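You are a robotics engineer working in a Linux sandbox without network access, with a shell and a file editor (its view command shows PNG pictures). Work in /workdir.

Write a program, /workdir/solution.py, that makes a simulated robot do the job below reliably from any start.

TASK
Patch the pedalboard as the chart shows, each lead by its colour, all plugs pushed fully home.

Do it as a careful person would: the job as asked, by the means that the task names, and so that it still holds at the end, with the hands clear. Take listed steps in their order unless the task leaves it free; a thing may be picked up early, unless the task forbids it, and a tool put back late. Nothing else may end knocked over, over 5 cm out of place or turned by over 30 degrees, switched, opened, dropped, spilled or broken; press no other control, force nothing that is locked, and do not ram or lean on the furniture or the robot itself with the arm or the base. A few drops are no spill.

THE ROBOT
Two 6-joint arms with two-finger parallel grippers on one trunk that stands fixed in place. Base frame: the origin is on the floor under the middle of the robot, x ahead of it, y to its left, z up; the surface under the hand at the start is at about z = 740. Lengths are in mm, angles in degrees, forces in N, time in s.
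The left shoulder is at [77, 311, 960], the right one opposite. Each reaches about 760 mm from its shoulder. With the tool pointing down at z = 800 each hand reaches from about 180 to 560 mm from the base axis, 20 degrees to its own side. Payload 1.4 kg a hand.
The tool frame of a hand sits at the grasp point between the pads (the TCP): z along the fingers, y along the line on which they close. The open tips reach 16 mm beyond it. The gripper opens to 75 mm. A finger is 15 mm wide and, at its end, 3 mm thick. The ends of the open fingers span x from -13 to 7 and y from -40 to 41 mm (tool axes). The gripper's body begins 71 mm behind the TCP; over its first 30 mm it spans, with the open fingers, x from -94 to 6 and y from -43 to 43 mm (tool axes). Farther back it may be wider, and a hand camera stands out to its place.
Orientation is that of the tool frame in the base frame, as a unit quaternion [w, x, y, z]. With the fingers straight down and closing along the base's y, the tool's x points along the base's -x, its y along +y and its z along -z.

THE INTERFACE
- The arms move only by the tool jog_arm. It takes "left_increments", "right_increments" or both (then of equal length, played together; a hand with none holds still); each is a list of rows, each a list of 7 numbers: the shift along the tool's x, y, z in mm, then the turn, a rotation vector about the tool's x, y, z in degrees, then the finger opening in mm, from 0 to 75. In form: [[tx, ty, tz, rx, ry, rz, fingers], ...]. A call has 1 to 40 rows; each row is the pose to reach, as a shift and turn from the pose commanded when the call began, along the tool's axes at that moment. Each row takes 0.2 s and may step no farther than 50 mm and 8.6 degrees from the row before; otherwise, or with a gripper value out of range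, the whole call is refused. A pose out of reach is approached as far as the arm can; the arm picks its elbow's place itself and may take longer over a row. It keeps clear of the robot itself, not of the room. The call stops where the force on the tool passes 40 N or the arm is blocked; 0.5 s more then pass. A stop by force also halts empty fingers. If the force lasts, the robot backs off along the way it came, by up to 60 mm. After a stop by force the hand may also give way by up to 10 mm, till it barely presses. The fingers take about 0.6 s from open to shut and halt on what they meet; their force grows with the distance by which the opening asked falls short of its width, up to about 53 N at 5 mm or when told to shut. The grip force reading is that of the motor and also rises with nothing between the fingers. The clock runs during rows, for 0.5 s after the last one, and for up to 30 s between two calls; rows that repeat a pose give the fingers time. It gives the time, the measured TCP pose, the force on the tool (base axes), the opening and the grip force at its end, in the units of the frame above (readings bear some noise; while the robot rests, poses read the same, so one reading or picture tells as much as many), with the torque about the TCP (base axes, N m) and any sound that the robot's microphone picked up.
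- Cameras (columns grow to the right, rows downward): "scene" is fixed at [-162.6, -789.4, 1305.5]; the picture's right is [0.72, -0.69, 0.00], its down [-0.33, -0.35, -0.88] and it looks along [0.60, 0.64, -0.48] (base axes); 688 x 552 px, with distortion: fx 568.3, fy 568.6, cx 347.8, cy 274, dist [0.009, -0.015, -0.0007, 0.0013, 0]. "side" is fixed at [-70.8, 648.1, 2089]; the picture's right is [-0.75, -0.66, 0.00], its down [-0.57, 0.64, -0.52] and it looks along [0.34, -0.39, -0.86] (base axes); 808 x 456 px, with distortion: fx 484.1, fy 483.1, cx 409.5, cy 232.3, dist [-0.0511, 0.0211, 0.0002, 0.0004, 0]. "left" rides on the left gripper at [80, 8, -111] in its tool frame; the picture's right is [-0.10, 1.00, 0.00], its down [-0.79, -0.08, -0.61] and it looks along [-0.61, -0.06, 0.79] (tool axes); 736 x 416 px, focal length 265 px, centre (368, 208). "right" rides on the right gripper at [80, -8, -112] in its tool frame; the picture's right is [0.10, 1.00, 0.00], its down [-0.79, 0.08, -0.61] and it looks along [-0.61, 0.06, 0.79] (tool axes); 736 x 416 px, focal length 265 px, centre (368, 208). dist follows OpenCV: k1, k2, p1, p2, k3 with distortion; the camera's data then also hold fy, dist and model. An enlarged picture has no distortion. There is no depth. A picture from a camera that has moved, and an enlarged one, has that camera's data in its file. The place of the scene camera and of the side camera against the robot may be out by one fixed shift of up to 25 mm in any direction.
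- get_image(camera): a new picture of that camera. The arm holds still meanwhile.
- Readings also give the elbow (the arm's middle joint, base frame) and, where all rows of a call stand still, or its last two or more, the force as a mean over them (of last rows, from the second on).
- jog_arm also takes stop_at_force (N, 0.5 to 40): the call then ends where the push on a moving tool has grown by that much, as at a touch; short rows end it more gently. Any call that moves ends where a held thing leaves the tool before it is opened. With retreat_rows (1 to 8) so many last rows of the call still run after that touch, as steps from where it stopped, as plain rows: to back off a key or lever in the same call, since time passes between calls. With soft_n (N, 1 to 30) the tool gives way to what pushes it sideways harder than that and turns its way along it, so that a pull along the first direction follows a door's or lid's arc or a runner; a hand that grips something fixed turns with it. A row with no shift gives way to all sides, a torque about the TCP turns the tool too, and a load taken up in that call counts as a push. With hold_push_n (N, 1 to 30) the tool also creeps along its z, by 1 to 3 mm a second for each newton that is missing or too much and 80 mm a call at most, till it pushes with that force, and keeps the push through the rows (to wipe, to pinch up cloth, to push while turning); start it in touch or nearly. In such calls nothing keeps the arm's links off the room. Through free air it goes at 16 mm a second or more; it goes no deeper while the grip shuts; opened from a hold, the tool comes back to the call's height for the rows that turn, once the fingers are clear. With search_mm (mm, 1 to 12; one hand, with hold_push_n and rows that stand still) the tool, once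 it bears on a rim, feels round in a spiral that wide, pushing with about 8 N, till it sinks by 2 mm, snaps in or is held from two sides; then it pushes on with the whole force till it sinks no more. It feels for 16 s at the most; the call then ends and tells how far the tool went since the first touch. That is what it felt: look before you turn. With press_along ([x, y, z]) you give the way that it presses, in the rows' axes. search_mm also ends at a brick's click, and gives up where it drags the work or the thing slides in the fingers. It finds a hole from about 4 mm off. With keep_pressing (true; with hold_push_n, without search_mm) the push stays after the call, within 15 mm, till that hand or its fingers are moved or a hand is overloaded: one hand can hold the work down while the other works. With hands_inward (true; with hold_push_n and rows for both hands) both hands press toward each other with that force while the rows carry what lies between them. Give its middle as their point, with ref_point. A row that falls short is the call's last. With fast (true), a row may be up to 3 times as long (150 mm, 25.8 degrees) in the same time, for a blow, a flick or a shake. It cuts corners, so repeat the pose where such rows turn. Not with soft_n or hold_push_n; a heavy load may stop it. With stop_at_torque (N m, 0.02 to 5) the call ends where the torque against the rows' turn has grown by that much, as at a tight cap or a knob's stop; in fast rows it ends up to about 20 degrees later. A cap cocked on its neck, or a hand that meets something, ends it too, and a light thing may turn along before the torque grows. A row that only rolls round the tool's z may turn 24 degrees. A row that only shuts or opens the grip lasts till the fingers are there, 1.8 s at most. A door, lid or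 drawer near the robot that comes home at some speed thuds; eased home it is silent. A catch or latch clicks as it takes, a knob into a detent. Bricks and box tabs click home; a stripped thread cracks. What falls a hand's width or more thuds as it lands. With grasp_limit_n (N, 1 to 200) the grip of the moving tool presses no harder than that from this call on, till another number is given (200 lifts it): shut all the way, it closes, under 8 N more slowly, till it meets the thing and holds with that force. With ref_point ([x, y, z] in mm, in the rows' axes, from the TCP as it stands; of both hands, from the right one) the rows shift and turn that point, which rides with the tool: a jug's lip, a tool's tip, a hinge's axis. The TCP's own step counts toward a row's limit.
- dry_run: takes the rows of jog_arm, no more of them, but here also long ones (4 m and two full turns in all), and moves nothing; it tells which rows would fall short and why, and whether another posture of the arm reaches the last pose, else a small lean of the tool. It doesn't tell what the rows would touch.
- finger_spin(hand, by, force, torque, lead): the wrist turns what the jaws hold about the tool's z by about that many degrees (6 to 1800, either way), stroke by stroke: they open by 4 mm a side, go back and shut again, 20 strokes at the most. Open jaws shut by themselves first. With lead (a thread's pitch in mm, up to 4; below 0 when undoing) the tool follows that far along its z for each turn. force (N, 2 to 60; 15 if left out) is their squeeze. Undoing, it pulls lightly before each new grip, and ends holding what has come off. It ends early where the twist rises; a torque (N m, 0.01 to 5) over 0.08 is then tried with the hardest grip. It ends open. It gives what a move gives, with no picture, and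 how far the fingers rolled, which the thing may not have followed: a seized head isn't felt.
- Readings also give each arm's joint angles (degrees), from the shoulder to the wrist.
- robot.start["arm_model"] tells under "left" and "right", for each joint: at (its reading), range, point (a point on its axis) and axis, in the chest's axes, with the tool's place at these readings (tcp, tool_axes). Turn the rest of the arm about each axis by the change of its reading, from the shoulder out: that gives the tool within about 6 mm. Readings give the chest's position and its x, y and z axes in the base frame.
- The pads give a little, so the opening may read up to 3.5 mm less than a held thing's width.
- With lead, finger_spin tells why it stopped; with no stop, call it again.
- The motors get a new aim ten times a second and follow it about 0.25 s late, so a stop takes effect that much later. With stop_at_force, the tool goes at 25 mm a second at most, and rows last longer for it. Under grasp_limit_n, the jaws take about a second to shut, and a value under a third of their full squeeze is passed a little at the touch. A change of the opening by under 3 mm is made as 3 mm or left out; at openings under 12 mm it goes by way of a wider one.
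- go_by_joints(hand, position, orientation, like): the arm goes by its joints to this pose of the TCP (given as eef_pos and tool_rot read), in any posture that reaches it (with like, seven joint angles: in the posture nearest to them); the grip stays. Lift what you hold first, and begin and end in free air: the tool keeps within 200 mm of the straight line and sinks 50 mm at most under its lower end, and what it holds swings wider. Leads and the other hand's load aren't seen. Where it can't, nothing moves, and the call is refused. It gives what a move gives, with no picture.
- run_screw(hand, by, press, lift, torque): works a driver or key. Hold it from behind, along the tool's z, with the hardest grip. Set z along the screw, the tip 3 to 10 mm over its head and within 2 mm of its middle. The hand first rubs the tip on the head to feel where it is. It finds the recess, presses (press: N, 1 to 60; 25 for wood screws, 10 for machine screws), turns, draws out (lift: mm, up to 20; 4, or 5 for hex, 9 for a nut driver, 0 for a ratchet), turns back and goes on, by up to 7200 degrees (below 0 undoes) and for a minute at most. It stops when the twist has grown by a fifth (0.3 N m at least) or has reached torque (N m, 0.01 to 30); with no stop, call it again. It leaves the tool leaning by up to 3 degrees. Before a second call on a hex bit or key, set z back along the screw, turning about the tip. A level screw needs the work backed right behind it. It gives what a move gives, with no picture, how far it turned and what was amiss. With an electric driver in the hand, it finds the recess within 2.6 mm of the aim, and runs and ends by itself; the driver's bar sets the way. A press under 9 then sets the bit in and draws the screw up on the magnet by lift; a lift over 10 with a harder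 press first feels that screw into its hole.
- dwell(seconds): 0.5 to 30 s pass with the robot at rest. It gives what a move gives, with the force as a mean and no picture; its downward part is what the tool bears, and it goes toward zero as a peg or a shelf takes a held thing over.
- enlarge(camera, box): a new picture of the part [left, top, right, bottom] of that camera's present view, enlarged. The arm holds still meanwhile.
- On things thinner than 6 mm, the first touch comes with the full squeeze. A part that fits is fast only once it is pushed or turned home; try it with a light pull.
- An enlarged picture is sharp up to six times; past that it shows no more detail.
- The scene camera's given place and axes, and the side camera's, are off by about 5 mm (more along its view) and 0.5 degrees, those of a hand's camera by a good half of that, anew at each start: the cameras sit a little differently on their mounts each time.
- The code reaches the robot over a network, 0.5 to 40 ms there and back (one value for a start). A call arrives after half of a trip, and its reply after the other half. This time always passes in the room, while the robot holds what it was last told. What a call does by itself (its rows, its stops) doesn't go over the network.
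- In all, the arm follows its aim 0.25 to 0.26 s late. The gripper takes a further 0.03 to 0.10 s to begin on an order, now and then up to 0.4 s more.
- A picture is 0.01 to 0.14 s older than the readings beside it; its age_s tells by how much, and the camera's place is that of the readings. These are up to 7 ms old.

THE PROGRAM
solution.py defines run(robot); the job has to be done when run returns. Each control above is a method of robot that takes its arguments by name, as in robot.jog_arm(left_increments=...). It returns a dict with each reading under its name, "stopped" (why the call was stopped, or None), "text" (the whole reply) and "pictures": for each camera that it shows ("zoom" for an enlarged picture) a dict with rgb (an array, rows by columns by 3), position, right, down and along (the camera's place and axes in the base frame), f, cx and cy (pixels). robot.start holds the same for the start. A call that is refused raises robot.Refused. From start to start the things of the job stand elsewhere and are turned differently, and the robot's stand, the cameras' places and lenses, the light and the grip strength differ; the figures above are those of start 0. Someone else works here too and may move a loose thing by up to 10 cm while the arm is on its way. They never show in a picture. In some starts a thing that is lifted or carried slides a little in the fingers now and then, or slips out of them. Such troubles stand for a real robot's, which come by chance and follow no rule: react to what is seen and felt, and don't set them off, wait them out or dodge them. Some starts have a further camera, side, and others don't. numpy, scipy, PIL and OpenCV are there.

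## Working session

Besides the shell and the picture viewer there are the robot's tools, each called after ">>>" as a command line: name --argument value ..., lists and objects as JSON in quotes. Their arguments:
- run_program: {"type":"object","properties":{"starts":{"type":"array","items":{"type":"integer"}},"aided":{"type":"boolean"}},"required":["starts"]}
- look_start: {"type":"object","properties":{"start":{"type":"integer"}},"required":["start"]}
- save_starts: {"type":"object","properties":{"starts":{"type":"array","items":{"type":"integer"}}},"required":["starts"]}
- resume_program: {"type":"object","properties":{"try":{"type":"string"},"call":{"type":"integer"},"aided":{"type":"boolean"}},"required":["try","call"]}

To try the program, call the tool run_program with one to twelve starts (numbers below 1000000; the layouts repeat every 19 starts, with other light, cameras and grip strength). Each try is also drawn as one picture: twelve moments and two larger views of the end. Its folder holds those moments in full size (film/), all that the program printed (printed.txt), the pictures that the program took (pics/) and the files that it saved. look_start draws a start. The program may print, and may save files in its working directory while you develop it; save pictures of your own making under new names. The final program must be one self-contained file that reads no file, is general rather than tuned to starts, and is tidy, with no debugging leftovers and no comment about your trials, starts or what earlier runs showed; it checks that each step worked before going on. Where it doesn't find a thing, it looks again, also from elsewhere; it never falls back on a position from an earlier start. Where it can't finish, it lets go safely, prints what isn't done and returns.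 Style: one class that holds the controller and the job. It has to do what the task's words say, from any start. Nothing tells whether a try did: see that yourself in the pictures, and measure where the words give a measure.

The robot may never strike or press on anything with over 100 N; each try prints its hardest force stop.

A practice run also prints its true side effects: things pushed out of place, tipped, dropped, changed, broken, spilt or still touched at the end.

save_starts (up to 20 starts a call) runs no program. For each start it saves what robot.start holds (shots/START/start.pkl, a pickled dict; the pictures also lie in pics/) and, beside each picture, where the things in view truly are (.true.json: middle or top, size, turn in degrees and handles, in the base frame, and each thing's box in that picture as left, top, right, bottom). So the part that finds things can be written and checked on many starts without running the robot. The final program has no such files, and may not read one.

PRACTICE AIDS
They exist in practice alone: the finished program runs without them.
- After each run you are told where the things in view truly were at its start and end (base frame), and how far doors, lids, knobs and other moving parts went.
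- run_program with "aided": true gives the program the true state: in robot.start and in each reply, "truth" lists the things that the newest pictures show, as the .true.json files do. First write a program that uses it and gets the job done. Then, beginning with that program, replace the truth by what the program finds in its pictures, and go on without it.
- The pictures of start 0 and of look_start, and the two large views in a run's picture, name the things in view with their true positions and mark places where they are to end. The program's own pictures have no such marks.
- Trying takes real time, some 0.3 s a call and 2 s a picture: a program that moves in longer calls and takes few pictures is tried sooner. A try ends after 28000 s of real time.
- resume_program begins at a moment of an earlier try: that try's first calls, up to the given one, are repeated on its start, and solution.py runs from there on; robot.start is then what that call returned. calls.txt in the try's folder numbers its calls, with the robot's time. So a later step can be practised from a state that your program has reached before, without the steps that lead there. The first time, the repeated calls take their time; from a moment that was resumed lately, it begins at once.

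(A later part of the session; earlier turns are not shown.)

```bash
cd /workdir; cat src/c_read.py; cat src/b_board.py; ls runs/042_start55 runs/042_start55/pics | head -60; head -40 runs/042_start55/printed.txt | cut -c1-250
```

```text
# ---------------------------------------------------------------- the chart

def patches(mask):
    """The outlines, areas and middles of the largest connected parts of a mask, the largest first."""
    mask = cv2.morphologyEx(mask.astype(np.uint8), cv2.MORPH_CLOSE, np.ones((3, 3), np.uint8))
    outlines = cv2.findContours(mask, cv2.RETR_CCOMP, cv2.CHAIN_APPROX_NONE)[0]
    parts = [Record(outline=outline, area=-cv2.contourArea(outline, True), middle=outline[:, 0].mean(0)) for outline in outlines]
    return sorted((part for part in parts if part.area > 3), key=lambda part: -part.area)[:12]


def pedal_rows(view):
    """What may be the chart's row of pedals: its outline, and the pixels from its first pedal to its last."""
    hue, sat, val = hsv_of(view.rgb)
    icons, rows = (val < 0.38, (hue > 160) & (hue < 195) & (sat > 0.35), (hue > 12) & (hue < 36) & (sat > 0.42) & (val > 0.38)), []
    for first, third, last in product(*map(patches, icons)):
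        span = last.middle - first.middle
        if (np.linalg.norm(first.middle + 0.7 * span - third.middle) < 0.1 * np.linalg.norm(span)
                and all(0.015 < icon.area / (span @ span) < 0.2 for icon in (first, third, last))):
            rows.append(Record(outline=cv2.convexHull(np.vstack([icon.outline for icon in (first, third, last)])),
                               middle=first.middle + 0.47 * span, span=span))
    return rows


def wiring(view):
    """The two jacks of each colour, told by the lines that run into the chart's row of pedals; or None."""
    maps = colour_maps(view)
    for row in pedal_rows(view):
        strip = cv2.fillConvexPoly(np.zeros(view.rgb.shape[:2], np.uint8), row.outline, 1)
        strip = cv2.dilate(strip, np.ones((5, 5), np.uint8))
        ends = sorted((end.middle @ row.span / (row.span @ row.span), colour)
                      for colour in TINTS for end in patches(maps[colour] * strip > 0.5)[:2])
        steps = np.diff([along for along, _ in ends])
        if len(ends) == len(JACKS) and 0.07 < steps.min() and steps.max() < 0.29:
            return {colour: tuple(jack for jack, end in enumerate(ends) if end[1] == colour) for colour in TINTS}
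    return None

# ---------------------------------------------------------------- edges

def find_edges(view, points, tangents, outward, tints, reach, floor=5.0):
    """Searches across each model edge point for the step where its tint falls off outward.

    Returns the indices of the points that were found, their pixels and the search directions.
    """
    if len(points) == 0:
        return np.zeros(0, int), np.zeros((0, 2)), np.zeros((0, 2))
    at = project(view, points)
    along = unit(project(view, points + 0.2 * tangents) - at)
    across = np.c_[-along[:, 1], along[:, 0]]
    across *= np.sign(((project(view, points + 0.2 * outward) - at) * across).sum(1))[:, None]
    steps = np.arange(-reach - 1.5, reach + 1.51, 0.5)
    line = at[:, None] + across[:, None] * steps[None, :, None]
    profile = sum(sample(view.rgb, line + along[:, None] * side) for side in (-1, 0, 1)) / 3
    profile = (profile * tints[:, None]).sum(2)
    fall = profile[:, :-2] - profile[:, 2:]
    fall = (fall[:, :-2] + fall[:, 1:-1] + fall[:, 2:]) / 3
    peak = (fall[:, 1:-1] * (1 - 0.5 * (steps[3:-3] / reach) ** 2)).argmax(1) + 1
    before, best, after = (fall[np.arange(len(at)), peak + k] for k in (-1, 0, 1))
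    offset = steps[peak + 2] + 0.25 * (before - after) / np.minimum(before - 2 * best + after, -1e-6)
    found = np.flatnonzero((best > floor) & (best >= before) & (best >= after))
    return found, (at + across * offset[:, None])[found], across[found]


def robust_step(residual, start, prior, scale, rounds=4):
    """Minimises outlier-proof pixel residuals plus a Gaussian prior about zero.

    Returns the solution, its information matrix and the residuals.
    """
    x = np.array(start, float)
    for _ in range(rounds):
        miss = residual(x)
        jac = np.array([(residual(x + step) - miss) / 0.01 for step in 0.01 * np.eye(len(x))]).T
        weight = 1 / (1 + (miss / scale) ** 2) / (3 * scale) ** 2
        information = (jac * weight[:, None]).T @ jac + prior
        x = x - np.linalg.solve(information, jac.T @ (weight * miss) + prior @ x)
    return x, information, residual(x)


def fit_outline(view, outline, tint, spread, start, hidden=None):
    """Fits the parameters of a small thing's outline to its edges, with spread as their prior about zero.

    Returns them, and the share of the outline's points that agree.
    """
    prior, step = np.diag(1 / np.asarray(spread, float) ** 2), np.array(start, float)
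    scale = view.f / np.linalg.norm(outline(step)[0].mean(0) - view.place)
    for reach in (2.8, 2.0, 1.2, 0.6, 0.4):
        reach = max(2.0, reach * scale)
        points, tangents, outward = outline(step)
        at = project(view, points)
        seen = np.flatnonzero(inside(view, at) & (True if hidden is None else sample(hidden, at[None])[0] == 0))
        tints = np.tile(unit(np.array(tint, float)), (len(seen), 1))
        found, pixels, normals = find_edges(view, points[seen], tangents[seen], outward[seen], tints, reach, 4.0)
        if len(found) < 12:
            return step, 0.0
        step, _, miss = robust_step(lambda x: ((project(view, outline(x)[0][seen[found]]) - pixels) * normals).sum(1),
                                    step, prior, max(0.35, reach / 6), 3)
    return step, (np.abs(miss) < max(0.7, 0.2 * scale)).sum() / len(points)


# ---------------------------------------------------------------- the pedalboard
# Its frame: x into the jacks, y to the left, z up from the table.

JACK_NAMES = ("junction guitar", "junction amp", "tuner in", "tuner out",
              "reverb in", "reverb out", "boost in", "boost out")
JACKS = np.array([[-54.3, y + side, 47.0] for y in (150, 50, -50, -150) for side in (20, -20)])
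BOXES = [(np.array([-54, y - 39, 29.0]), np.array([54, y + 39, 75.1]), 4.0) for y in (150, 50, -50, -150)]
BOXES += [(np.array([-56, -215, 12.5]), np.array([56, 215, 29.3]), 3.5),
          (np.array([-100, -240, 0.0]), np.array([70, 240, 9.0]), 0.0)]
BARE_SPOTS = [y + side for y in (150, 50, -50, -150) for side in (20, -20)]  # y of places between knobs and switch
PLATE, WORK_BOARD, WOOD, HOLE, DISPLAY, NUT = range(4, 10)
SHADES = np.array([[25, 25, 28], [225, 225, 225], [20, 150, 155], [230, 120, 20], [20, 20, 22],
                   [160, 162, 160], [150, 105, 65], [15, 15, 15], [30, 30, 30], [130, 125, 115]], float)


def cast(origin, directions):
    """For each ray, the box of the board that it meets first (or WOOD) and how far along."""
    hits = []
    directions = np.where(np.abs(directions) < 1e-9, 1e-9, directions)
    for low, high, radius in BOXES:
        a, b = (low + 0.3 * radius - origin) / directions, (high - 0.3 * radius - origin) / directions
        near, far = np.minimum(a, b).max(1), np.maximum(a, b).min(1)
        hits.append(np.where((near < far) & (near > 0), near, np.inf))
    hits = np.array(hits + [np.full(len(directions), 1e6)])
    return hits.argmin(0), hits.min(0)


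def board_outline(eye):
    """Points on the board's edges as seen from eye: place, tangent, outward direction and part."""
    rows, axes = [], np.eye(3)

    def add(points, tangent, outward, part):
        rows.append(np.hstack(np.broadcast_arrays(points, tangent, outward) + (np.full((len(points), 1), part),)))

    for part, (low, high, radius) in enumerate(BOXES):
        for a, b, c in ((0, 1, 2), (1, 2, 0), (2, 0, 1)):
            count = ((12, 10, 5), (12, 40, 0), (16, 44, 0))[max(0, part - 3)][a]
            for sb, sc in ((-1, -1), (-1, 1), (1, -1), (1, 1)) if count else ():
                points = np.zeros((count, 3))
                points[:, a] = np.linspace(low[a] + radius + 3, high[a] - radius - 3, count)
                points[:, b] = high[b] - radius if sb > 0 else low[b] + radius
                points[:, c] = high[c] - radius if sc > 0 else low[c] + radius
                out = unit(np.cross(axes[a], points[0] - eye))
                out *= np.sign(out[b] * sb + out[c] * sc)
                if part == WORK_BOARD and points[0, 2] > 0:
                    add(points, axes[a], axes[b] * sb if b != 2 else axes[c] * sc, part)
                elif part != WORK_BOARD and min(out[b] * sb, out[c] * sc) > 0.02:
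                    add(points + radius * out, axes[a], out, part)
    angles = np.arange(12) * np.pi / 6
    ring = np.c_[0 * angles, np.cos(angles), np.sin(angles)]
    for jack in JACKS if eye[0] < -90 else ():
        add(jack + 3.3 * ring, np.cross(ring, axes[0]), ring, HOLE)
    for side, x in ((-1, -42.7), (1, -14.1)):
        y = 50 + 25.8 * side
        add(np.linspace([-40, y, 75.4], [-17, y, 75.4], 6), axes[0], side * axes[1], DISPLAY)
        add(np.linspace([x, 27, 75.4], [x, 73, 75.4], 8), axes[1], side * axes[0], DISPLAY)
    rows = np.vstack(rows)
    return rows[:, :3], rows[:, 3:6], rows[:, 6:9], rows[:, 9].astype(int)


def board_edges(view, reach, hidden):
    """Matches the visible outline of the board; returns points, pixels, normals and the number sought."""
    points, tangents, outward, parts = board_outline(view.place)
    at, sight = project(view, points), points - view.place
    distance = np.linalg.norm(sight, axis=1)
    seen = inside(view, at) & (sight @ view.axes[:, 2] > 30) & (sample(hidden, at[None])[0] == 0)
    seen &= (1 - cast(view.place, sight)[1]) * distance < np.where(parts <= PLATE, 6, 1)
    aside = unit(np.cross(sight, tangents))
    aside *= (np.sign((aside * outward).sum(1)) * np.maximum(1.5, 2.5 * distance / view.f))[:, None]
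    beyond, within = cast(view.place, sight + aside)[0], cast(view.place, sight - aside)[0]
    seen &= ((parts > WOOD) | (within == parts)) & ((parts > PLATE) | (beyond != parts))
    beyond = np.select([parts == HOLE, parts == DISPLAY, parts == WORK_BOARD], [NUT, 1, WOOD], beyond)
    tints = SHADES[parts] - SHADES[beyond]
    seen &= np.linalg.norm(tints, axis=1) > 75
    tints = unit(tints)
    tints[parts == WORK_BOARD] = [-0.55, 0, 0.83]
    found, pixels, normals = find_edges(view, points[seen], tangents[seen], outward[seen], tints[seen], reach)
    return points[seen][found], pixels, normals, int(seen.sum())


def hsv_of(rgb, blur=0.8):
    smooth = cv2.GaussianBlur(rgb.astype(np.float32), (0, 0), blur) / 255
    return cv2.split(cv2.cvtColor(smooth, cv2.COLOR_RGB2HSV))


def pedal_masks(rgb):
    """Pixels in the colours of the four pedals, in their order."""
    hue, sat, val = hsv_of(rgb)
    return (val < 0.24, (sat < 0.2) & (val > 0.6), (hue > 160) & (hue < 195) & (sat > 0.47) & (val > 0.22),
            (hue > 12) & (hue < 38) & (sat > 0.72) & (val > 0.35))


def guess_board(view, hidden):
    """The x, y and yaw at which the pedals' tops best cover their colours, and how well (0 to 1)."""
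    poses = np.stack(np.meshgrid(np.arange(320, 640, 10), np.arange(-260, 261, 10), np.arange(-40, 41, 5)), -1).reshape(-1, 3)
    cos, sin = np.cos(np.radians(poses[:, 2:])), np.sin(np.radians(poses[:, 2:]))
    score = 0
    for (low, high, _), mask in zip(BOXES, pedal_masks(view.rgb)):
        top = [(x, y, high[2], 1) for x in (-48, 0, 46) for y in (low[1] + 6, high[1] - 6)]
        x, y, z, weight = np.array(top + [(-54, low[1] + 39, z, 1) for z in (36, 52)]
                                   + [(-58, low[1] + 39, 18, -1), (70, low[1] + 39, high[2], -1)]).T
        at = project(view, np.stack(np.broadcast_arrays(poses[:, :1] + x * cos - y * sin, poses[:, 1:2] + x * sin + y * cos,
                                                        z + TABLE), -1))
        votes = cv2.blur(np.where(hidden > 0, 0, mask).astype(np.float32), (3, 3))
        score = score + (sample(votes, at) * inside(view, at)) @ weight * (0.3 if low[1] > 100 else 1)
    return poses[score.argmax()], score.max() / 26.4


def board_shift(view, hidden, span):
    """The turn of the camera, within span pixels, that lays the model's pedals on their colours."""
    height, width = view.rgb.shape[:2]
    grid = np.stack(np.meshgrid(np.arange(0, width, 2), np.arange(0, height, 2)), -1)
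    parts = cast(view.place, rays(view, grid.reshape(-1, 2)))[0].reshape(grid.shape[:2])
    if not (parts < PLATE).any():
        return np.zeros(3)
    score = 0
    for part, mask in enumerate(pedal_masks(view.rgb)):
        votes = np.where(hidden > 0, 0, mask - 0.3)[::2, ::2].astype(np.float32)
        shape = (parts == part) | ((parts == PLATE) & (part == 0))
        score = score + cv2.matchTemplate(np.pad(votes, span // 2), shape.astype(np.float32), cv2.TM_CCORR) \
            * (0.4 if part == 0 else 1)
    shift = (np.array(np.unravel_index(score.argmax(), score.shape))[::-1] - span // 2) * 2
    middle = grid[parts < PLATE].mean(0)
    return np.degrees(np.cross(unit(rays(view, middle + shift)), unit(rays(view, middle))))


def fit_board(view, pivot, covariance, hidden):
    """Corrects a view (in the board's frame) whose error about pivot has that covariance.

    Returns the correction, its covariance, and how many edge points agree of how many sought.
    """
    prior = np.linalg.inv(covariance)
    distance = np.linalg.norm(pivot - view.place)
    doubt = view.f * np.sqrt(np.trace(covariance[3:, 3:])) / distance + 100 * np.radians(
        np.sqrt(np.trace(covariance[:3, :3])))
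    step, information, agree, sought = np.zeros(6), prior, 0, 0
    if doubt > 9:
        spin = board_shift(view, hidden, 2 * int(min(2 * doubt, 90) / 2))
        step = np.r_[spin, view.place - pivot - turn(spin) @ (view.place - pivot)]
    for reach in (12, 9, 6, 4, 2.5, 2.5)[0 if doubt > 9 else 2:]:
        points, pixels, normals, sought = board_edges(nudged(view, step, pivot), reach, hidden)
        if len(points) < 12:
            return step, covariance, 0, sought
        step, information, miss = robust_step(
            lambda x: ((project(nudged(view, x, pivot), points) - pixels) * normals).sum(1),
            step, prior, max(0.45, reach / 6))
        agree = int((np.abs(miss) < max(0.9, 0.35 * view.f / distance)).sum())
    return step, np.linalg.inv(information), agree, sought

runs/042_start55:
calls.txt
film
film.png
log.txt
moves.pkl
pics
printed.txt
snap_1007.pkl
snap_1062.pkl
snap_1132.pkl
snap_1173.pkl
snap_1290.pkl
snap_1328.pkl
snap_1413.pkl
snap_1446.pkl
snap_1482.pkl
snap_1541.pkl
snap_1576.pkl
snap_1691.pkl
snap_1727.pkl
snap_1792.pkl
snap_1833.pkl
snap_1863.pkl
snap_1920.pkl
snap_1962.pkl
snap_198.pkl
snap_2029.pkl
snap_2035.pkl
snap_2052.pkl
snap_239.pkl
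snap_306.pkl
snap_345.pkl
snap_375.pkl
snap_408.pkl
snap_469.pkl
snap_49.pkl
snap_501.pkl
snap_628.pkl
snap_736.pkl
snap_866.pkl
snap_902.pkl
snap_967.pkl
solution.py
trace.pkl

runs/042_start55/pics:
000_left.json
000_left.png
000_right.json
000_right.png
000_scene.json
000_scene.png
000_side.json
000_side.png
008_left.json
008_left.png
012_zoom.json
012_zoom.png
013_left.json
All four leads are patched and their plugs are home.
```

```bash
cd /workdir; cat src/d_const.py src/e_class.py
```

```text
# ---------------------------------------------------------------- the robot and the room

DRIFT = 0.35  # degrees by which a joint's offset wanders with the posture
STIFFNESS = np.radians([80, 80, 80, 11, 10, 10])  # N m per degree
FLEX = 0.4  # mm per N by which the tool bends back unseen by the readings
MOST_LEAD = 205  # mm by which an order may lead the tool before the robot takes the arm as blocked
# Ever firmer pushes: N, and the degrees by which the wrist's softest joint leads on top of that.
SHOVES = [(18, 3), (19, 4), (20, 5), (21, 6), (22, 7), (23, 8), (23, 9), (23, 10), (24, 10)]
SHAKE = np.array([[1, 1, -1, 1, 1, 1], [-1, 1, 1, -1, 1, -1], [-1, -1, 1, -1, -1, -1], [1, -1, -1, 1, -1, 1]])
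FINGERTIPS = np.array([3.0, 0, 16])
FINGER = np.array([[7, 0, 16], [7, 3, 16], [-2, 0, 16], [-2, 3, 16], [7, 0, -60], [7, 22, -60], [7, 8, -12],
                   [-74, 0, -60], [-74, 36, -60], [7, 25, -45.0]])
FINGER_EDGES = [((6.5, 14.06, -28), (6.5, 7.3, -12), 1, 6), ((6.5, 7.3, -12), (6.5, 2.5, 15), 1, 12),
                ((-28.36, 0, -14), (-5.8, 0, 16), -1, 12)]
PALM = np.array([[x, y, z] for x in (8, -94) for y in (-66, 66) for z in (-61, -110.0)])
# Points on one finger's surface, from the pad's plane outward.
FINGER_SKIN = np.array([(x, side * thick, z) for z, thick in ((16, 3), (10, 4), (2, 6), (-12, 8), (-28, 16), (-45, 25), (-60, 36))
                        for x in np.linspace(7, -2 - 0.95 * (16 - z), 7) for side in (0, 1)])
# What stands on the board, in its frame: least x and y, greatest x and y, top.
BLOCKS = [(-54, -189, 54, 189, 75), (-44, -185, 45, 185, 92), (-56, -215, 56, 215, 29), (-100, -240, 70, 240, 9)]
FAR = 630  # the chart leans back from somewhere behind this x
# The part of the table on which leads are mapped.
CELL, CORNER = 2.5, np.array([160.0, -760.0])
GROUND = np.stack(np.broadcast_arrays(*np.ix_(np.arange(160, 780, CELL), np.arange(-760, 760, CELL)), TABLE + 4), -1)


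def rows_for(arm, orders):
    """The rows of one call that take the tool from the arm's present order through these."""
    place, axes = forward(arm, arm.order)
    poses = (forward(arm, order) for order in orders)
    return [[float(v) for v in np.r_[(there - place) @ axes, turn_of(axes.T @ there_axes), arm.opening]] for there, there_axes in poses]


def row_count(arm, start, stop, pace):
    (a, a_axes), (b, b_axes) = forward(arm, start), forward(arm, stop)
    return int(max(np.linalg.norm(b - a) / pace, np.linalg.norm(turn_of(a_axes.T @ b_axes)) / min(7.5, pace / 2))) + 1


def yield_of(arm, q, point, force):
    """The angles by which the joints give way when a point of the tool presses with a force."""
    _, axes, jac = forward(arm, q, True)
    return (np.degrees(jac[:3]).T @ force + jac[3:].T @ np.cross(axes @ point, force)) / 1000 / STIFFNESS


def off_stand(eye):
    """How far a hand's camera is outside the space that it must leave round the robot's stand."""
    return max(eye[0] - 191, eye[2] - 866, abs(eye[1]) - 478)


def finger_outline(opening):
    """Points on the fingers' edges as the hand's camera sees them: place, tangent and outward direction."""
    rows = []
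    for side, (start, stop, outward, count) in product((-1, 1), FINGER_EDGES):
        start, stop = (np.array([start, stop]) + [0, opening / 2, 0]) * [1, side, 1]
        rows += [np.r_[start + s * (stop - start), unit(stop - start), 0, side * outward, 0] for s in np.linspace(0.12, 0.88, count)]
    return np.hsplit(np.array(rows), 3)


def view_of(picture):
    axes = Rotation.from_matrix(np.array([picture[name] for name in ("right", "down", "along")]).T).as_matrix()
    return Record(rgb=picture["rgb"].astype(np.float32), place=np.array(picture["position"], float), axes=axes,
                  f=picture["f"], centre=np.array([picture["cx"], picture["cy"]]) - 0.5)


class Patcher:
    """The controller of both arms, and the job."""

    def __init__(self, robot):
        self.robot = robot
        self.reading = dict(robot.start)
        self.arms = {hand: self.describe_arm(hand, 18 * n) for n, hand in enumerate(HANDS)}
        # One filter holds, for each arm, the joints' offsets, their drift with posture and their play,
        # and then the board's x, y, z and yaw.
        self.state = np.r_[np.tile(np.r_[np.zeros(12), np.full(6, 0.13)], 2), 0, 0, TABLE, 0]
        spread = np.r_[1.2, 1.5, 1.5, 3, 2.5, 3, np.full(6, DRIFT), np.full(6, 0.08)]
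        self.covariance = np.diag(np.r_[spread, spread, 25, 25, 1, 5] ** 2)
        # The two jacks of each colour, and for each jack that has its plug how far that stands out.
        self.chart, self.plugged = {}, {}
        self.lying = {colour: np.zeros(GROUND.shape[:2], np.float32) for colour in TINTS}
        self.last_seen, self.reached_for = {}, {colour: [] for colour in TINTS}
        self.setbacks, self.heard = Counter(), ""

    # ------------------------------------------------------------ readings and the true pose

    def describe_arm(self, hand, slot):
        start = self.robot.start
        model, frame = start["arm_model"][hand], np.array(start["chest axes"]).T
        chest = start[hand + "_eef_pos"] - frame @ model["tcp"]
        arm = Record(hand=hand, slot=slot, zero=np.array(model["at"])[JOINTS], limits=np.array(model["range"])[JOINTS],
                     points=np.array(model["point"])[JOINTS] @ frame.T + chest,
                     axes=unit(np.array(model["axis"])[JOINTS] @ frame.T), tcp=frame @ model["tcp"] + chest,
                     tool=Rotation.from_matrix(frame @ np.array(model["tool_axes"]).T).as_matrix())
        crossing = arm.points[5] + arm.axes[5] * (arm.axes[5] @ (arm.points[4] - arm.points[5]))
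        arm.wrist = arm.tool.T @ (arm.tcp - crossing)
        arm.q, arm.order, arm.play = arm.zero.copy(), arm.zero.copy(), np.zeros(6)
        arm.opening = float(np.clip(start[hand + "_gripper_width"], 0, 75))
        arm.friction = np.array([0.4, 1.1, 1.0, 1.8, 1.4, 1.4])
        arm.doubt = np.array([np.diag([0.3 * f, 0.4 * f]) ** 2 for f in arm.friction])
        picture = start["pictures"].get(hand) or self.robot.get_image(camera=hand)["pictures"][hand]
        view = view_of(picture)
        arm.eye, arm.gaze = arm.tool.T @ (view.place - arm.tcp), arm.tool.T @ view.axes
        arm.held, arm.parked = None, False
        arm.lens = Record(f=view.f, centre=view.centre, size=np.array(view.rgb.shape[1::-1]))
        return arm

    def note(self, reply):
        """Takes in the readings of a reply."""
        self.reading.update(reply)
        for hand, arm in self.arms.items():
            q = np.array(self.reading[hand + "_joint angles"])[JOINTS]
            place, _, jac = forward(arm, q, True)
            miss = self.reading[hand + "_eef_pos"] - place
            q = q + np.linalg.solve(jac[:3].T @ jac[:3] + 9 * np.eye(6), jac[:3].T @ miss)
            travel = np.where(np.abs(q - arm.q) > 0.12, q - arm.q, 0)
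            arm.play = np.clip(arm.play + travel / 0.25, -1, 1)
            keep = np.exp(-np.abs(travel) / 60 - np.abs(travel).sum() / 400)
            drift = np.arange(6, 12) + arm.slot
            self.state[drift] *= keep
            self.covariance[drift] *= keep[:, None]
            self.covariance[:, drift] *= keep
            self.covariance[drift, drift] += (1 - keep ** 2) * DRIFT ** 2
            arm.q = q
        return reply

    def joint_error(self, arm, state=None, play=None):
        offset, drift, slack = (self.state if state is None else state)[arm.slot:arm.slot + 18].reshape(3, 6)
        return offset + drift - slack * (arm.play if play is None else play)

    def pose(self, arm, state=None):
        """The best estimate of where the tool truly is."""
        return forward(arm, arm.q + self.joint_error(arm, state))

    def board_frame(self, state=None):
        x, y, z, yaw = (self.state if state is None else state)[-4:]
        return np.array([x, y, z]), turn([0, 0, yaw])

    def colour_for(self, jack):
        return next(colour for colour, jacks in self.chart.items() if jack in jacks)

    def width(self, arm):
        return self.reading[arm.hand + "_gripper_width"]

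    # ------------------------------------------------------------ looking

    def in_tool(self, arm, view=None):
        """A view of this hand's camera, in the tool's frame."""
        return placed(view or arm.lens, arm.eye, arm.gaze)

    def in_world(self, arm, view=None, state=None):
        place, axes = self.pose(arm, state)
        return placed(view or arm.lens, place + axes @ arm.eye, axes @ arm.gaze)

    def in_board(self, arm, view=None, state=None):
        origin, axes = self.board_frame(state)
        view = self.in_world(arm, view, state)
        return placed(view, (view.place - origin) @ axes, axes.T @ view.axes)

    def look(self, arm, middle=None, zoom=1.0):
        """A new picture of the hand's camera, whole or enlarged about a pixel."""
        if middle is None:
            picture = self.robot.get_image(camera=arm.hand)["pictures"][arm.hand]
        else:
            half = arm.lens.size / zoom / 2
            middle = np.clip(middle, half, arm.lens.size - half)
            box = [int(round(edge)) for edge in np.r_[middle - half, middle + half]]
            picture = self.robot.enlarge(camera=arm.hand, box=box)["pictures"]["zoom"]
        return self.in_world(arm, view_of(picture))

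    def look_at(self, arm, place, span):
        """An enlarged picture that shows about span mm from top to bottom round a place."""
        camera = self.in_world(arm)
        zoom = arm.lens.size[1] * ((place - camera.place) @ camera.axes[:, 2]) / camera.f / span
        return self.look(arm, project(camera, place), np.clip(zoom, 1.2, 6))

    def own_fingers(self, arm, view, margin=2.5):
        """Mask of what the gripper hides in a view of its camera."""
        view, half = self.in_tool(arm, view), self.width(arm) / 2
        mask = np.zeros(view.rgb.shape[:2], np.uint8)
        for solid in [(FINGER + [0, half, 0]) * [1, side, 1] for side in (-1, 1)] + [PALM]:
            cv2.fillConvexPoly(mask, cv2.convexHull(np.round(project(view, solid)).astype(np.int32)), 1)
        size = 2 * int(margin * view.f / 140) + 1
        return cv2.dilate(mask, np.ones((size, size), np.uint8))

    def centre_camera(self, arm):
        """Finds the camera's true place on its mount from the outline of the open fingers; tells whether it did."""
        points, tangents, outward = finger_outline(self.width(arm))
        view = self.in_tool(arm, self.look(arm, project(self.in_tool(arm), points).mean(0), 2.8))
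        shift, share = max((fit_outline(view, lambda x: (points - x, tangents, outward), (-0.75, -0.55, -0.35), [4, 4, 4],
                                        view.axes @ [right, down, 0]) for right, down in product((-4, 0, 4), repeat=2)),
                           key=lambda fit: fit[1])
        self.trace("centre", shift=shift, share=share)
        if share > 0.6:
            arm.eye = arm.eye + shift
        return share > 0.6

    def hidden_board(self, arm, view):
        """Mask of what the gripper, the plugs and the cables hide of the board."""
        mask, maps = self.own_fingers(arm, view), colour_maps(view)
        if arm.held:
            cover_plug(mask, self.in_tool(arm, view), arm.held)
        for jack, gap in self.plugged.items():
            cover_plug(mask, self.in_board(arm, view), plug_in_jack(jack, self.colour_for(jack), gap), COLLAR + gap)
        leads = (sum(maps[colour] for colour in TINTS) > 0.5).astype(np.uint8)
        return mask | cv2.dilate(cv2.erode(leads, np.ones((3, 3), np.uint8)), np.ones((9, 9), np.uint8))

    def sight_board(self, arm, view):
        """Fits the board in a view and improves the filter with it.

        Returns the view in the board's frame, or None where the board was not recognised.
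        """
        seen = self.in_board(arm, view)
        pivot = np.array([-40, np.clip(seen.place[1], -150, 150), 45])
        change = np.zeros((6, len(self.state)))
        for n in np.r_[arm.slot:arm.slot + 18, -4:0]:
            other = self.in_board(arm, view, self.state + 0.01 * np.eye(len(self.state))[n])
            spin = other.axes @ seen.axes.T
            change[:, n] = np.r_[turn_of(spin), other.place - pivot - spin @ (seen.place - pivot)] / 0.01
        before = change @ self.covariance @ change.T + np.diag(np.repeat([0.08, 0.2], 3) ** 2)
        step, after, agree, sought = fit_board(seen, pivot, before, self.hidden_board(arm, view))
        self.trace("board", view=nudged(seen, step, pivot), step=step, agree=agree, sought=sought, sd=np.sqrt(np.diag(after)))
        if agree < max(25, 0.33 * sought):
            return None
        gain = self.covariance @ change.T @ np.linalg.inv(before)
        self.state = self.state + gain @ step
        self.covariance = self.covariance - gain @ (before - after) @ gain.T
        return nudged(seen, step, pivot)

    def spot_board(self, arm, view):
        """Finds the board in a view as if it had never been seen; tells whether it did."""
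        guess, score = guess_board(view, self.own_fingers(arm, view))
        self.trace("guess", guess=guess, score=score)
        before = self.state.copy()
        self.state[[-4, -3, -1]] = guess
        self.doubt_board(20)
        if score > 0.3 and self.sight_board(arm, view):
            return True
        self.state = before
        return False

    def resight_board(self, arm):
        """Finds the board in a new picture, even if it has slid; tells whether it did."""
        view = self.look(arm)
        for shift in (0.5, 5, 15):
            self.doubt_board(shift)
            if self.sight_board(arm, view):
                return True
        return self.spot_board(arm, view)

    def doubt_board(self, shift):
        """Allows for the board having slid by about that many mm."""
        self.covariance[-4:, -4:] += np.diag([shift, shift, 0, shift / 4]) ** 2

    # ------------------------------------------------------------ moving

    def rehearse(self, *tracks):
        """Whether the robot could play these joint orders without falling short or meeting itself."""
        count = len(tracks[0][1])
        picks = np.linspace(count - 1, 0, min(count, 40)).round().astype(int)[::-1]
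        try:
            reply = self.robot.dry_run(**{arm.hand + "_increments": rows_for(arm, np.array(orders)[picks]) for arm, orders in tracks})
        except self.robot.Refused as refusal:
            self.trace("refused", text=str(refusal))
            return False
        if "fall short" in reply["text"]:
            self.trace("rehearsal", text=__import__("re").sub(r"(, \d+)+", "..", reply["text"])[:200], count=count)
        return "fall short" not in reply["text"]

    def send(self, *tracks):
        """Plays, for each arm, a list of joint orders as rows; tells whether they all ran."""
        done, self.heard = 0, ""
        while done < len(tracks[0][1]):
            calls = np.array([rows_for(arm, orders[done:done + 40]) for arm, orders in tracks])
            count = max(1, np.cumprod(np.linalg.norm(calls[..., 3:6], axis=2).max(0) < 120).sum())
            try:
                reply = self.robot.jog_arm(**{arm.hand + "_increments": rows[:count].tolist() for (arm, _), rows in zip(tracks, calls)})
            except self.robot.Refused as refusal:
                self.trace("refused", text=str(refusal))
                return False
            self.note(reply)
            self.heard += "".join(line for line in reply["text"].splitlines() if line.startswith("heard"))
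            done += count
            for arm, orders in tracks:
                arm.parked, arm.order = False, np.array(orders[done - 1])
            if reply["stopped"] or "out of reach" in reply["text"]:
                self.trace("stop", text=reply["stopped"] or reply["text"][reply["text"].index("out of reach"):][:200])
                for arm, _ in tracks:
                    self.relax(arm)
                return False
        return True

    def go_by_joints(self, arm, q):
        """Gives the arm an order that does not depend on the one before; tells whether it was taken."""
        place, axes = forward(arm, q)
        try:
            self.note(self.robot.go_by_joints(hand=arm.hand, position=place.tolist(), like=np.insert(q, 2, 0).tolist(),
                                              orientation=np.roll(Rotation.from_matrix(axes).as_quat(), 1).tolist()))
        except self.robot.Refused as refusal:
            self.trace("refused", text=str(refusal))
            return False
        arm.parked, arm.order = False, q
        return True

    def relax(self, arm):
        """Sets the order to where the arm has got to, so that it stops pressing."""
        if not self.go_by_joints(arm, arm.q):
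            arm.order = arm.q
            arm.doubt[:, 0, 0] += (2 * arm.friction) ** 2

    def sweep(self, *tracks, pace=45.0):
        """Like send, with as many rows between the orders as the pace needs and time to come to rest, and rehearsed first."""
        keys = [[arm.order] + list(orders) + [orders[-1]] * 3 for arm, orders in tracks]
        counts = np.max([[row_count(arm, a, b, pace) for a, b in zip(orders, orders[1:])]
                         for (arm, _), orders in zip(tracks, keys)], 0)
        tracks = [(arm, np.vstack([np.linspace(a, b, count + 1)[1:] for a, b, count in zip(orders, orders[1:], counts)]))
                  for (arm, _), orders in zip(tracks, keys)]
        return self.rehearse(*tracks) and self.send(*tracks)

    @staticmethod
    def orders_for(arm, path):
        """Orders that lead these joint readings by the joints' friction."""
        lead, orders = np.clip((arm.order - arm.q) / arm.friction, -1, 1), []
        for last, q in zip([arm.q] + path, path):
            lead = np.where(np.abs(q - last) > 0.06, np.sign(q - last), 0.7 * lead)
            orders.append(q + lead * arm.friction)
        return orders

    def follow(self, arm, path, pace=25.0, learn=True):
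        """Moves through joint readings, and eases off if something holds the arm back; tells whether it got there."""
        start, last_step = arm.q, path[-1] - ([arm.q] + path)[-2]
        if not self.sweep((arm, self.orders_for(arm, path)), pace=pace):
            return False
        band = arm.friction + 2 * np.sqrt(arm.doubt[:, 0, 0])
        strain = arm.order - arm.q - np.clip(arm.order - arm.q, -band, band)
        if np.linalg.norm(forward(arm, arm.q, True)[2][:3] @ strain) > 12:
            self.trace("held back", strain=strain, place=self.pose(arm)[0])
            self.relax(arm)
            return False
        if learn:
            self.learn_friction(arm, np.sign(last_step) * (np.abs(last_step) > 0.06), arm.q - start, path[-1] - arm.q)
        return True

    @staticmethod
    def learn_friction(arm, lead, moved, short):
        """A small filter for each joint: how far the order is out of step, and how wide the friction band is."""
        for n in np.flatnonzero(lead):
            if abs(moved[n]) < 0.08 and short[n] * lead[n] < 0:
                continue
            row = np.array([1, lead[n]])
            doubt = arm.doubt[n] + np.diag([0.03, 0.07]) ** 2 * arm.friction[n] ** 2
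            noise = arm.friction[n] * (0.25 if abs(moved[n]) > 4 else 0.1)
            gain = doubt @ row / (row @ doubt @ row + noise ** 2)
            step = gain * np.clip(arm.order[n] - arm.q[n] - lead[n] * arm.friction[n], -4, 4)
            arm.order[n] -= step[0]
            arm.friction[n] = np.clip(arm.friction[n] + step[1], 0.1, 6)
            arm.doubt[n] = doubt - np.outer(gain, row @ doubt)

    def joints_for(self, arm, place, axes, margin=1.0):
        """The joint readings at which the tool truly has that pose, or None."""
        q = inverse(arm, place, axes)
        if q is None:
            return None
        q = q - self.joint_error(arm, play=0)
        q = q - self.joint_error(arm, play=np.clip(arm.play + (q - arm.q) / 0.4, -1, 1)) + self.joint_error(arm, play=0)
        room = np.minimum(q - arm.limits[:, 0], arm.limits[:, 1] - q) - arm.friction
        read, read_axes = forward(arm, q)
        stand = min(off_stand(place + axes @ arm.eye) + 8, off_stand(read + read_axes @ arm.eye))
        return q if min(room.min(), stand / 2) >= margin else None

    @staticmethod
    def bearing(arm, place):
        return heading(place - arm.points[0])

    def line(self, arm, place, axes, spacing=20.0, start=None):
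        """Joint readings along a straight move of the tool that turns the way the wrist allows, or None."""
        here, here_axes = start or self.pose(arm)
        first, last = self.bearing(arm, here), self.bearing(arm, place)
        swing = wrap(yaw_of(axes) - last) - wrap(yaw_of(here_axes) - first) + wrap(last - first)
        rest = turn_of(turn(-swing * UP) @ axes @ here_axes.T)
        count = int(max(np.linalg.norm(place - here) / spacing, (abs(swing) + np.linalg.norm(rest)) / 6)) + 1
        path = [self.joints_for(arm, here + (place - here) * s, turn(swing * s * UP) @ turn(rest * s) @ here_axes, -1.0)
                for s in np.linspace(0, 1, count + 1)[1:]]
        return None if any(q is None for q in path) else path

    def through(self, arm, poses, spacing=30.0):
        """Joint readings along straight moves through these poses, or None if the arm cannot go that way."""
        path, start = [], self.pose(arm)
        for pose in poses:
            leg = self.line(arm, *pose, spacing, start)
            if leg is None:
                return None
            path, start = path + leg, pose
        return path if self.rehearse((arm, self.orders_for(arm, path))) else None

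    def pass_through(self, arm, poses, pace):
        path = self.through(arm, poses, 0.9 * pace)
        return path is not None and self.follow(arm, path, pace)

    def tow(self, arm, poses, pace):
        """Like pass_through, but in short calls, so that a cable that is caught holds the arm back before it drags anything."""
        path, count, width = self.through(arm, poses, 0.9 * pace), round(32 / pace), self.width(arm)
        return path is not None and all(self.follow(arm, path[n:n + count], pace) and self.width(arm) > 0.6 * width
                                        for n in range(0, len(path), count))

    def move(self, arm, place, axes=None, pace=20.0):
        return self.pass_through(arm, [(place, self.pose(arm)[1] if axes is None else axes)], pace)

    def settle(self, arm, place, axes, tolerance, loose, point=np.zeros(3), tries=4, learn=True):
        """Corrects the pose until a point of the tool is within tolerance of its goal, or three times that along loose.

        The last small steps are left to the wrist, whose joints stick less than the arm's.
        """
        goal, weight = place + axes @ point, np.diag([1, 1, 1, 0.4, 0.4, 0.4])
        weight[:3, :3] -= 0.67 * np.outer(loose, loose)
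        for attempt in range(tries + 1):
            here, here_axes, jac = forward(arm, arm.q + self.joint_error(arm), True)
            miss = weight @ np.r_[goal - here - here_axes @ point, turn_of(axes @ here_axes.T)]
            if attempt == tries or (np.linalg.norm(miss[:3]) < tolerance and np.linalg.norm(miss[3:]) < 0.7):
                break
            jac[:3] += np.radians(np.cross(jac[3:].T, here_axes @ point)).T
            jac, cost = weight @ jac, np.array([1, 3, 3, 0.1, 0.1, 0.1])
            step = np.linalg.solve(jac.T @ jac + np.diag(cost), jac.T @ miss)
            cost[:3] += 1e4 * (np.abs(step[:3]) < 0.17)
            if not self.follow(arm, [arm.q + np.linalg.solve(jac.T @ jac + np.diag(cost), jac.T @ miss)], 12, learn):
                break
        self.trace("settle", tries=attempt, miss=miss)

    def pressing(self, arm, point, force, advance=np.zeros(3)):
        """The order under which a point of the tool, moved on by advance, presses with a force against the joints' yield."""
        q = arm.q + self.joint_error(arm)
        return arm.q + np.linalg.solve(forward(arm, q, True)[2], np.r_[advance, 0, 0, 0]) + yield_of(arm, q, point, force)

    @staticmethod
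    def shaken(arm, order, *sizes):
        """Orders that circle round one order, so that the joints' friction leaves no side load."""
        return [order] + [order + size * arm.friction * signs for size in sizes for signs in SHAKE] + [order]

    def grip(self, arm, opening):
        if opening != arm.opening:
            arm.opening = float(opening)
            self.send((arm, [arm.order] * 3))
```

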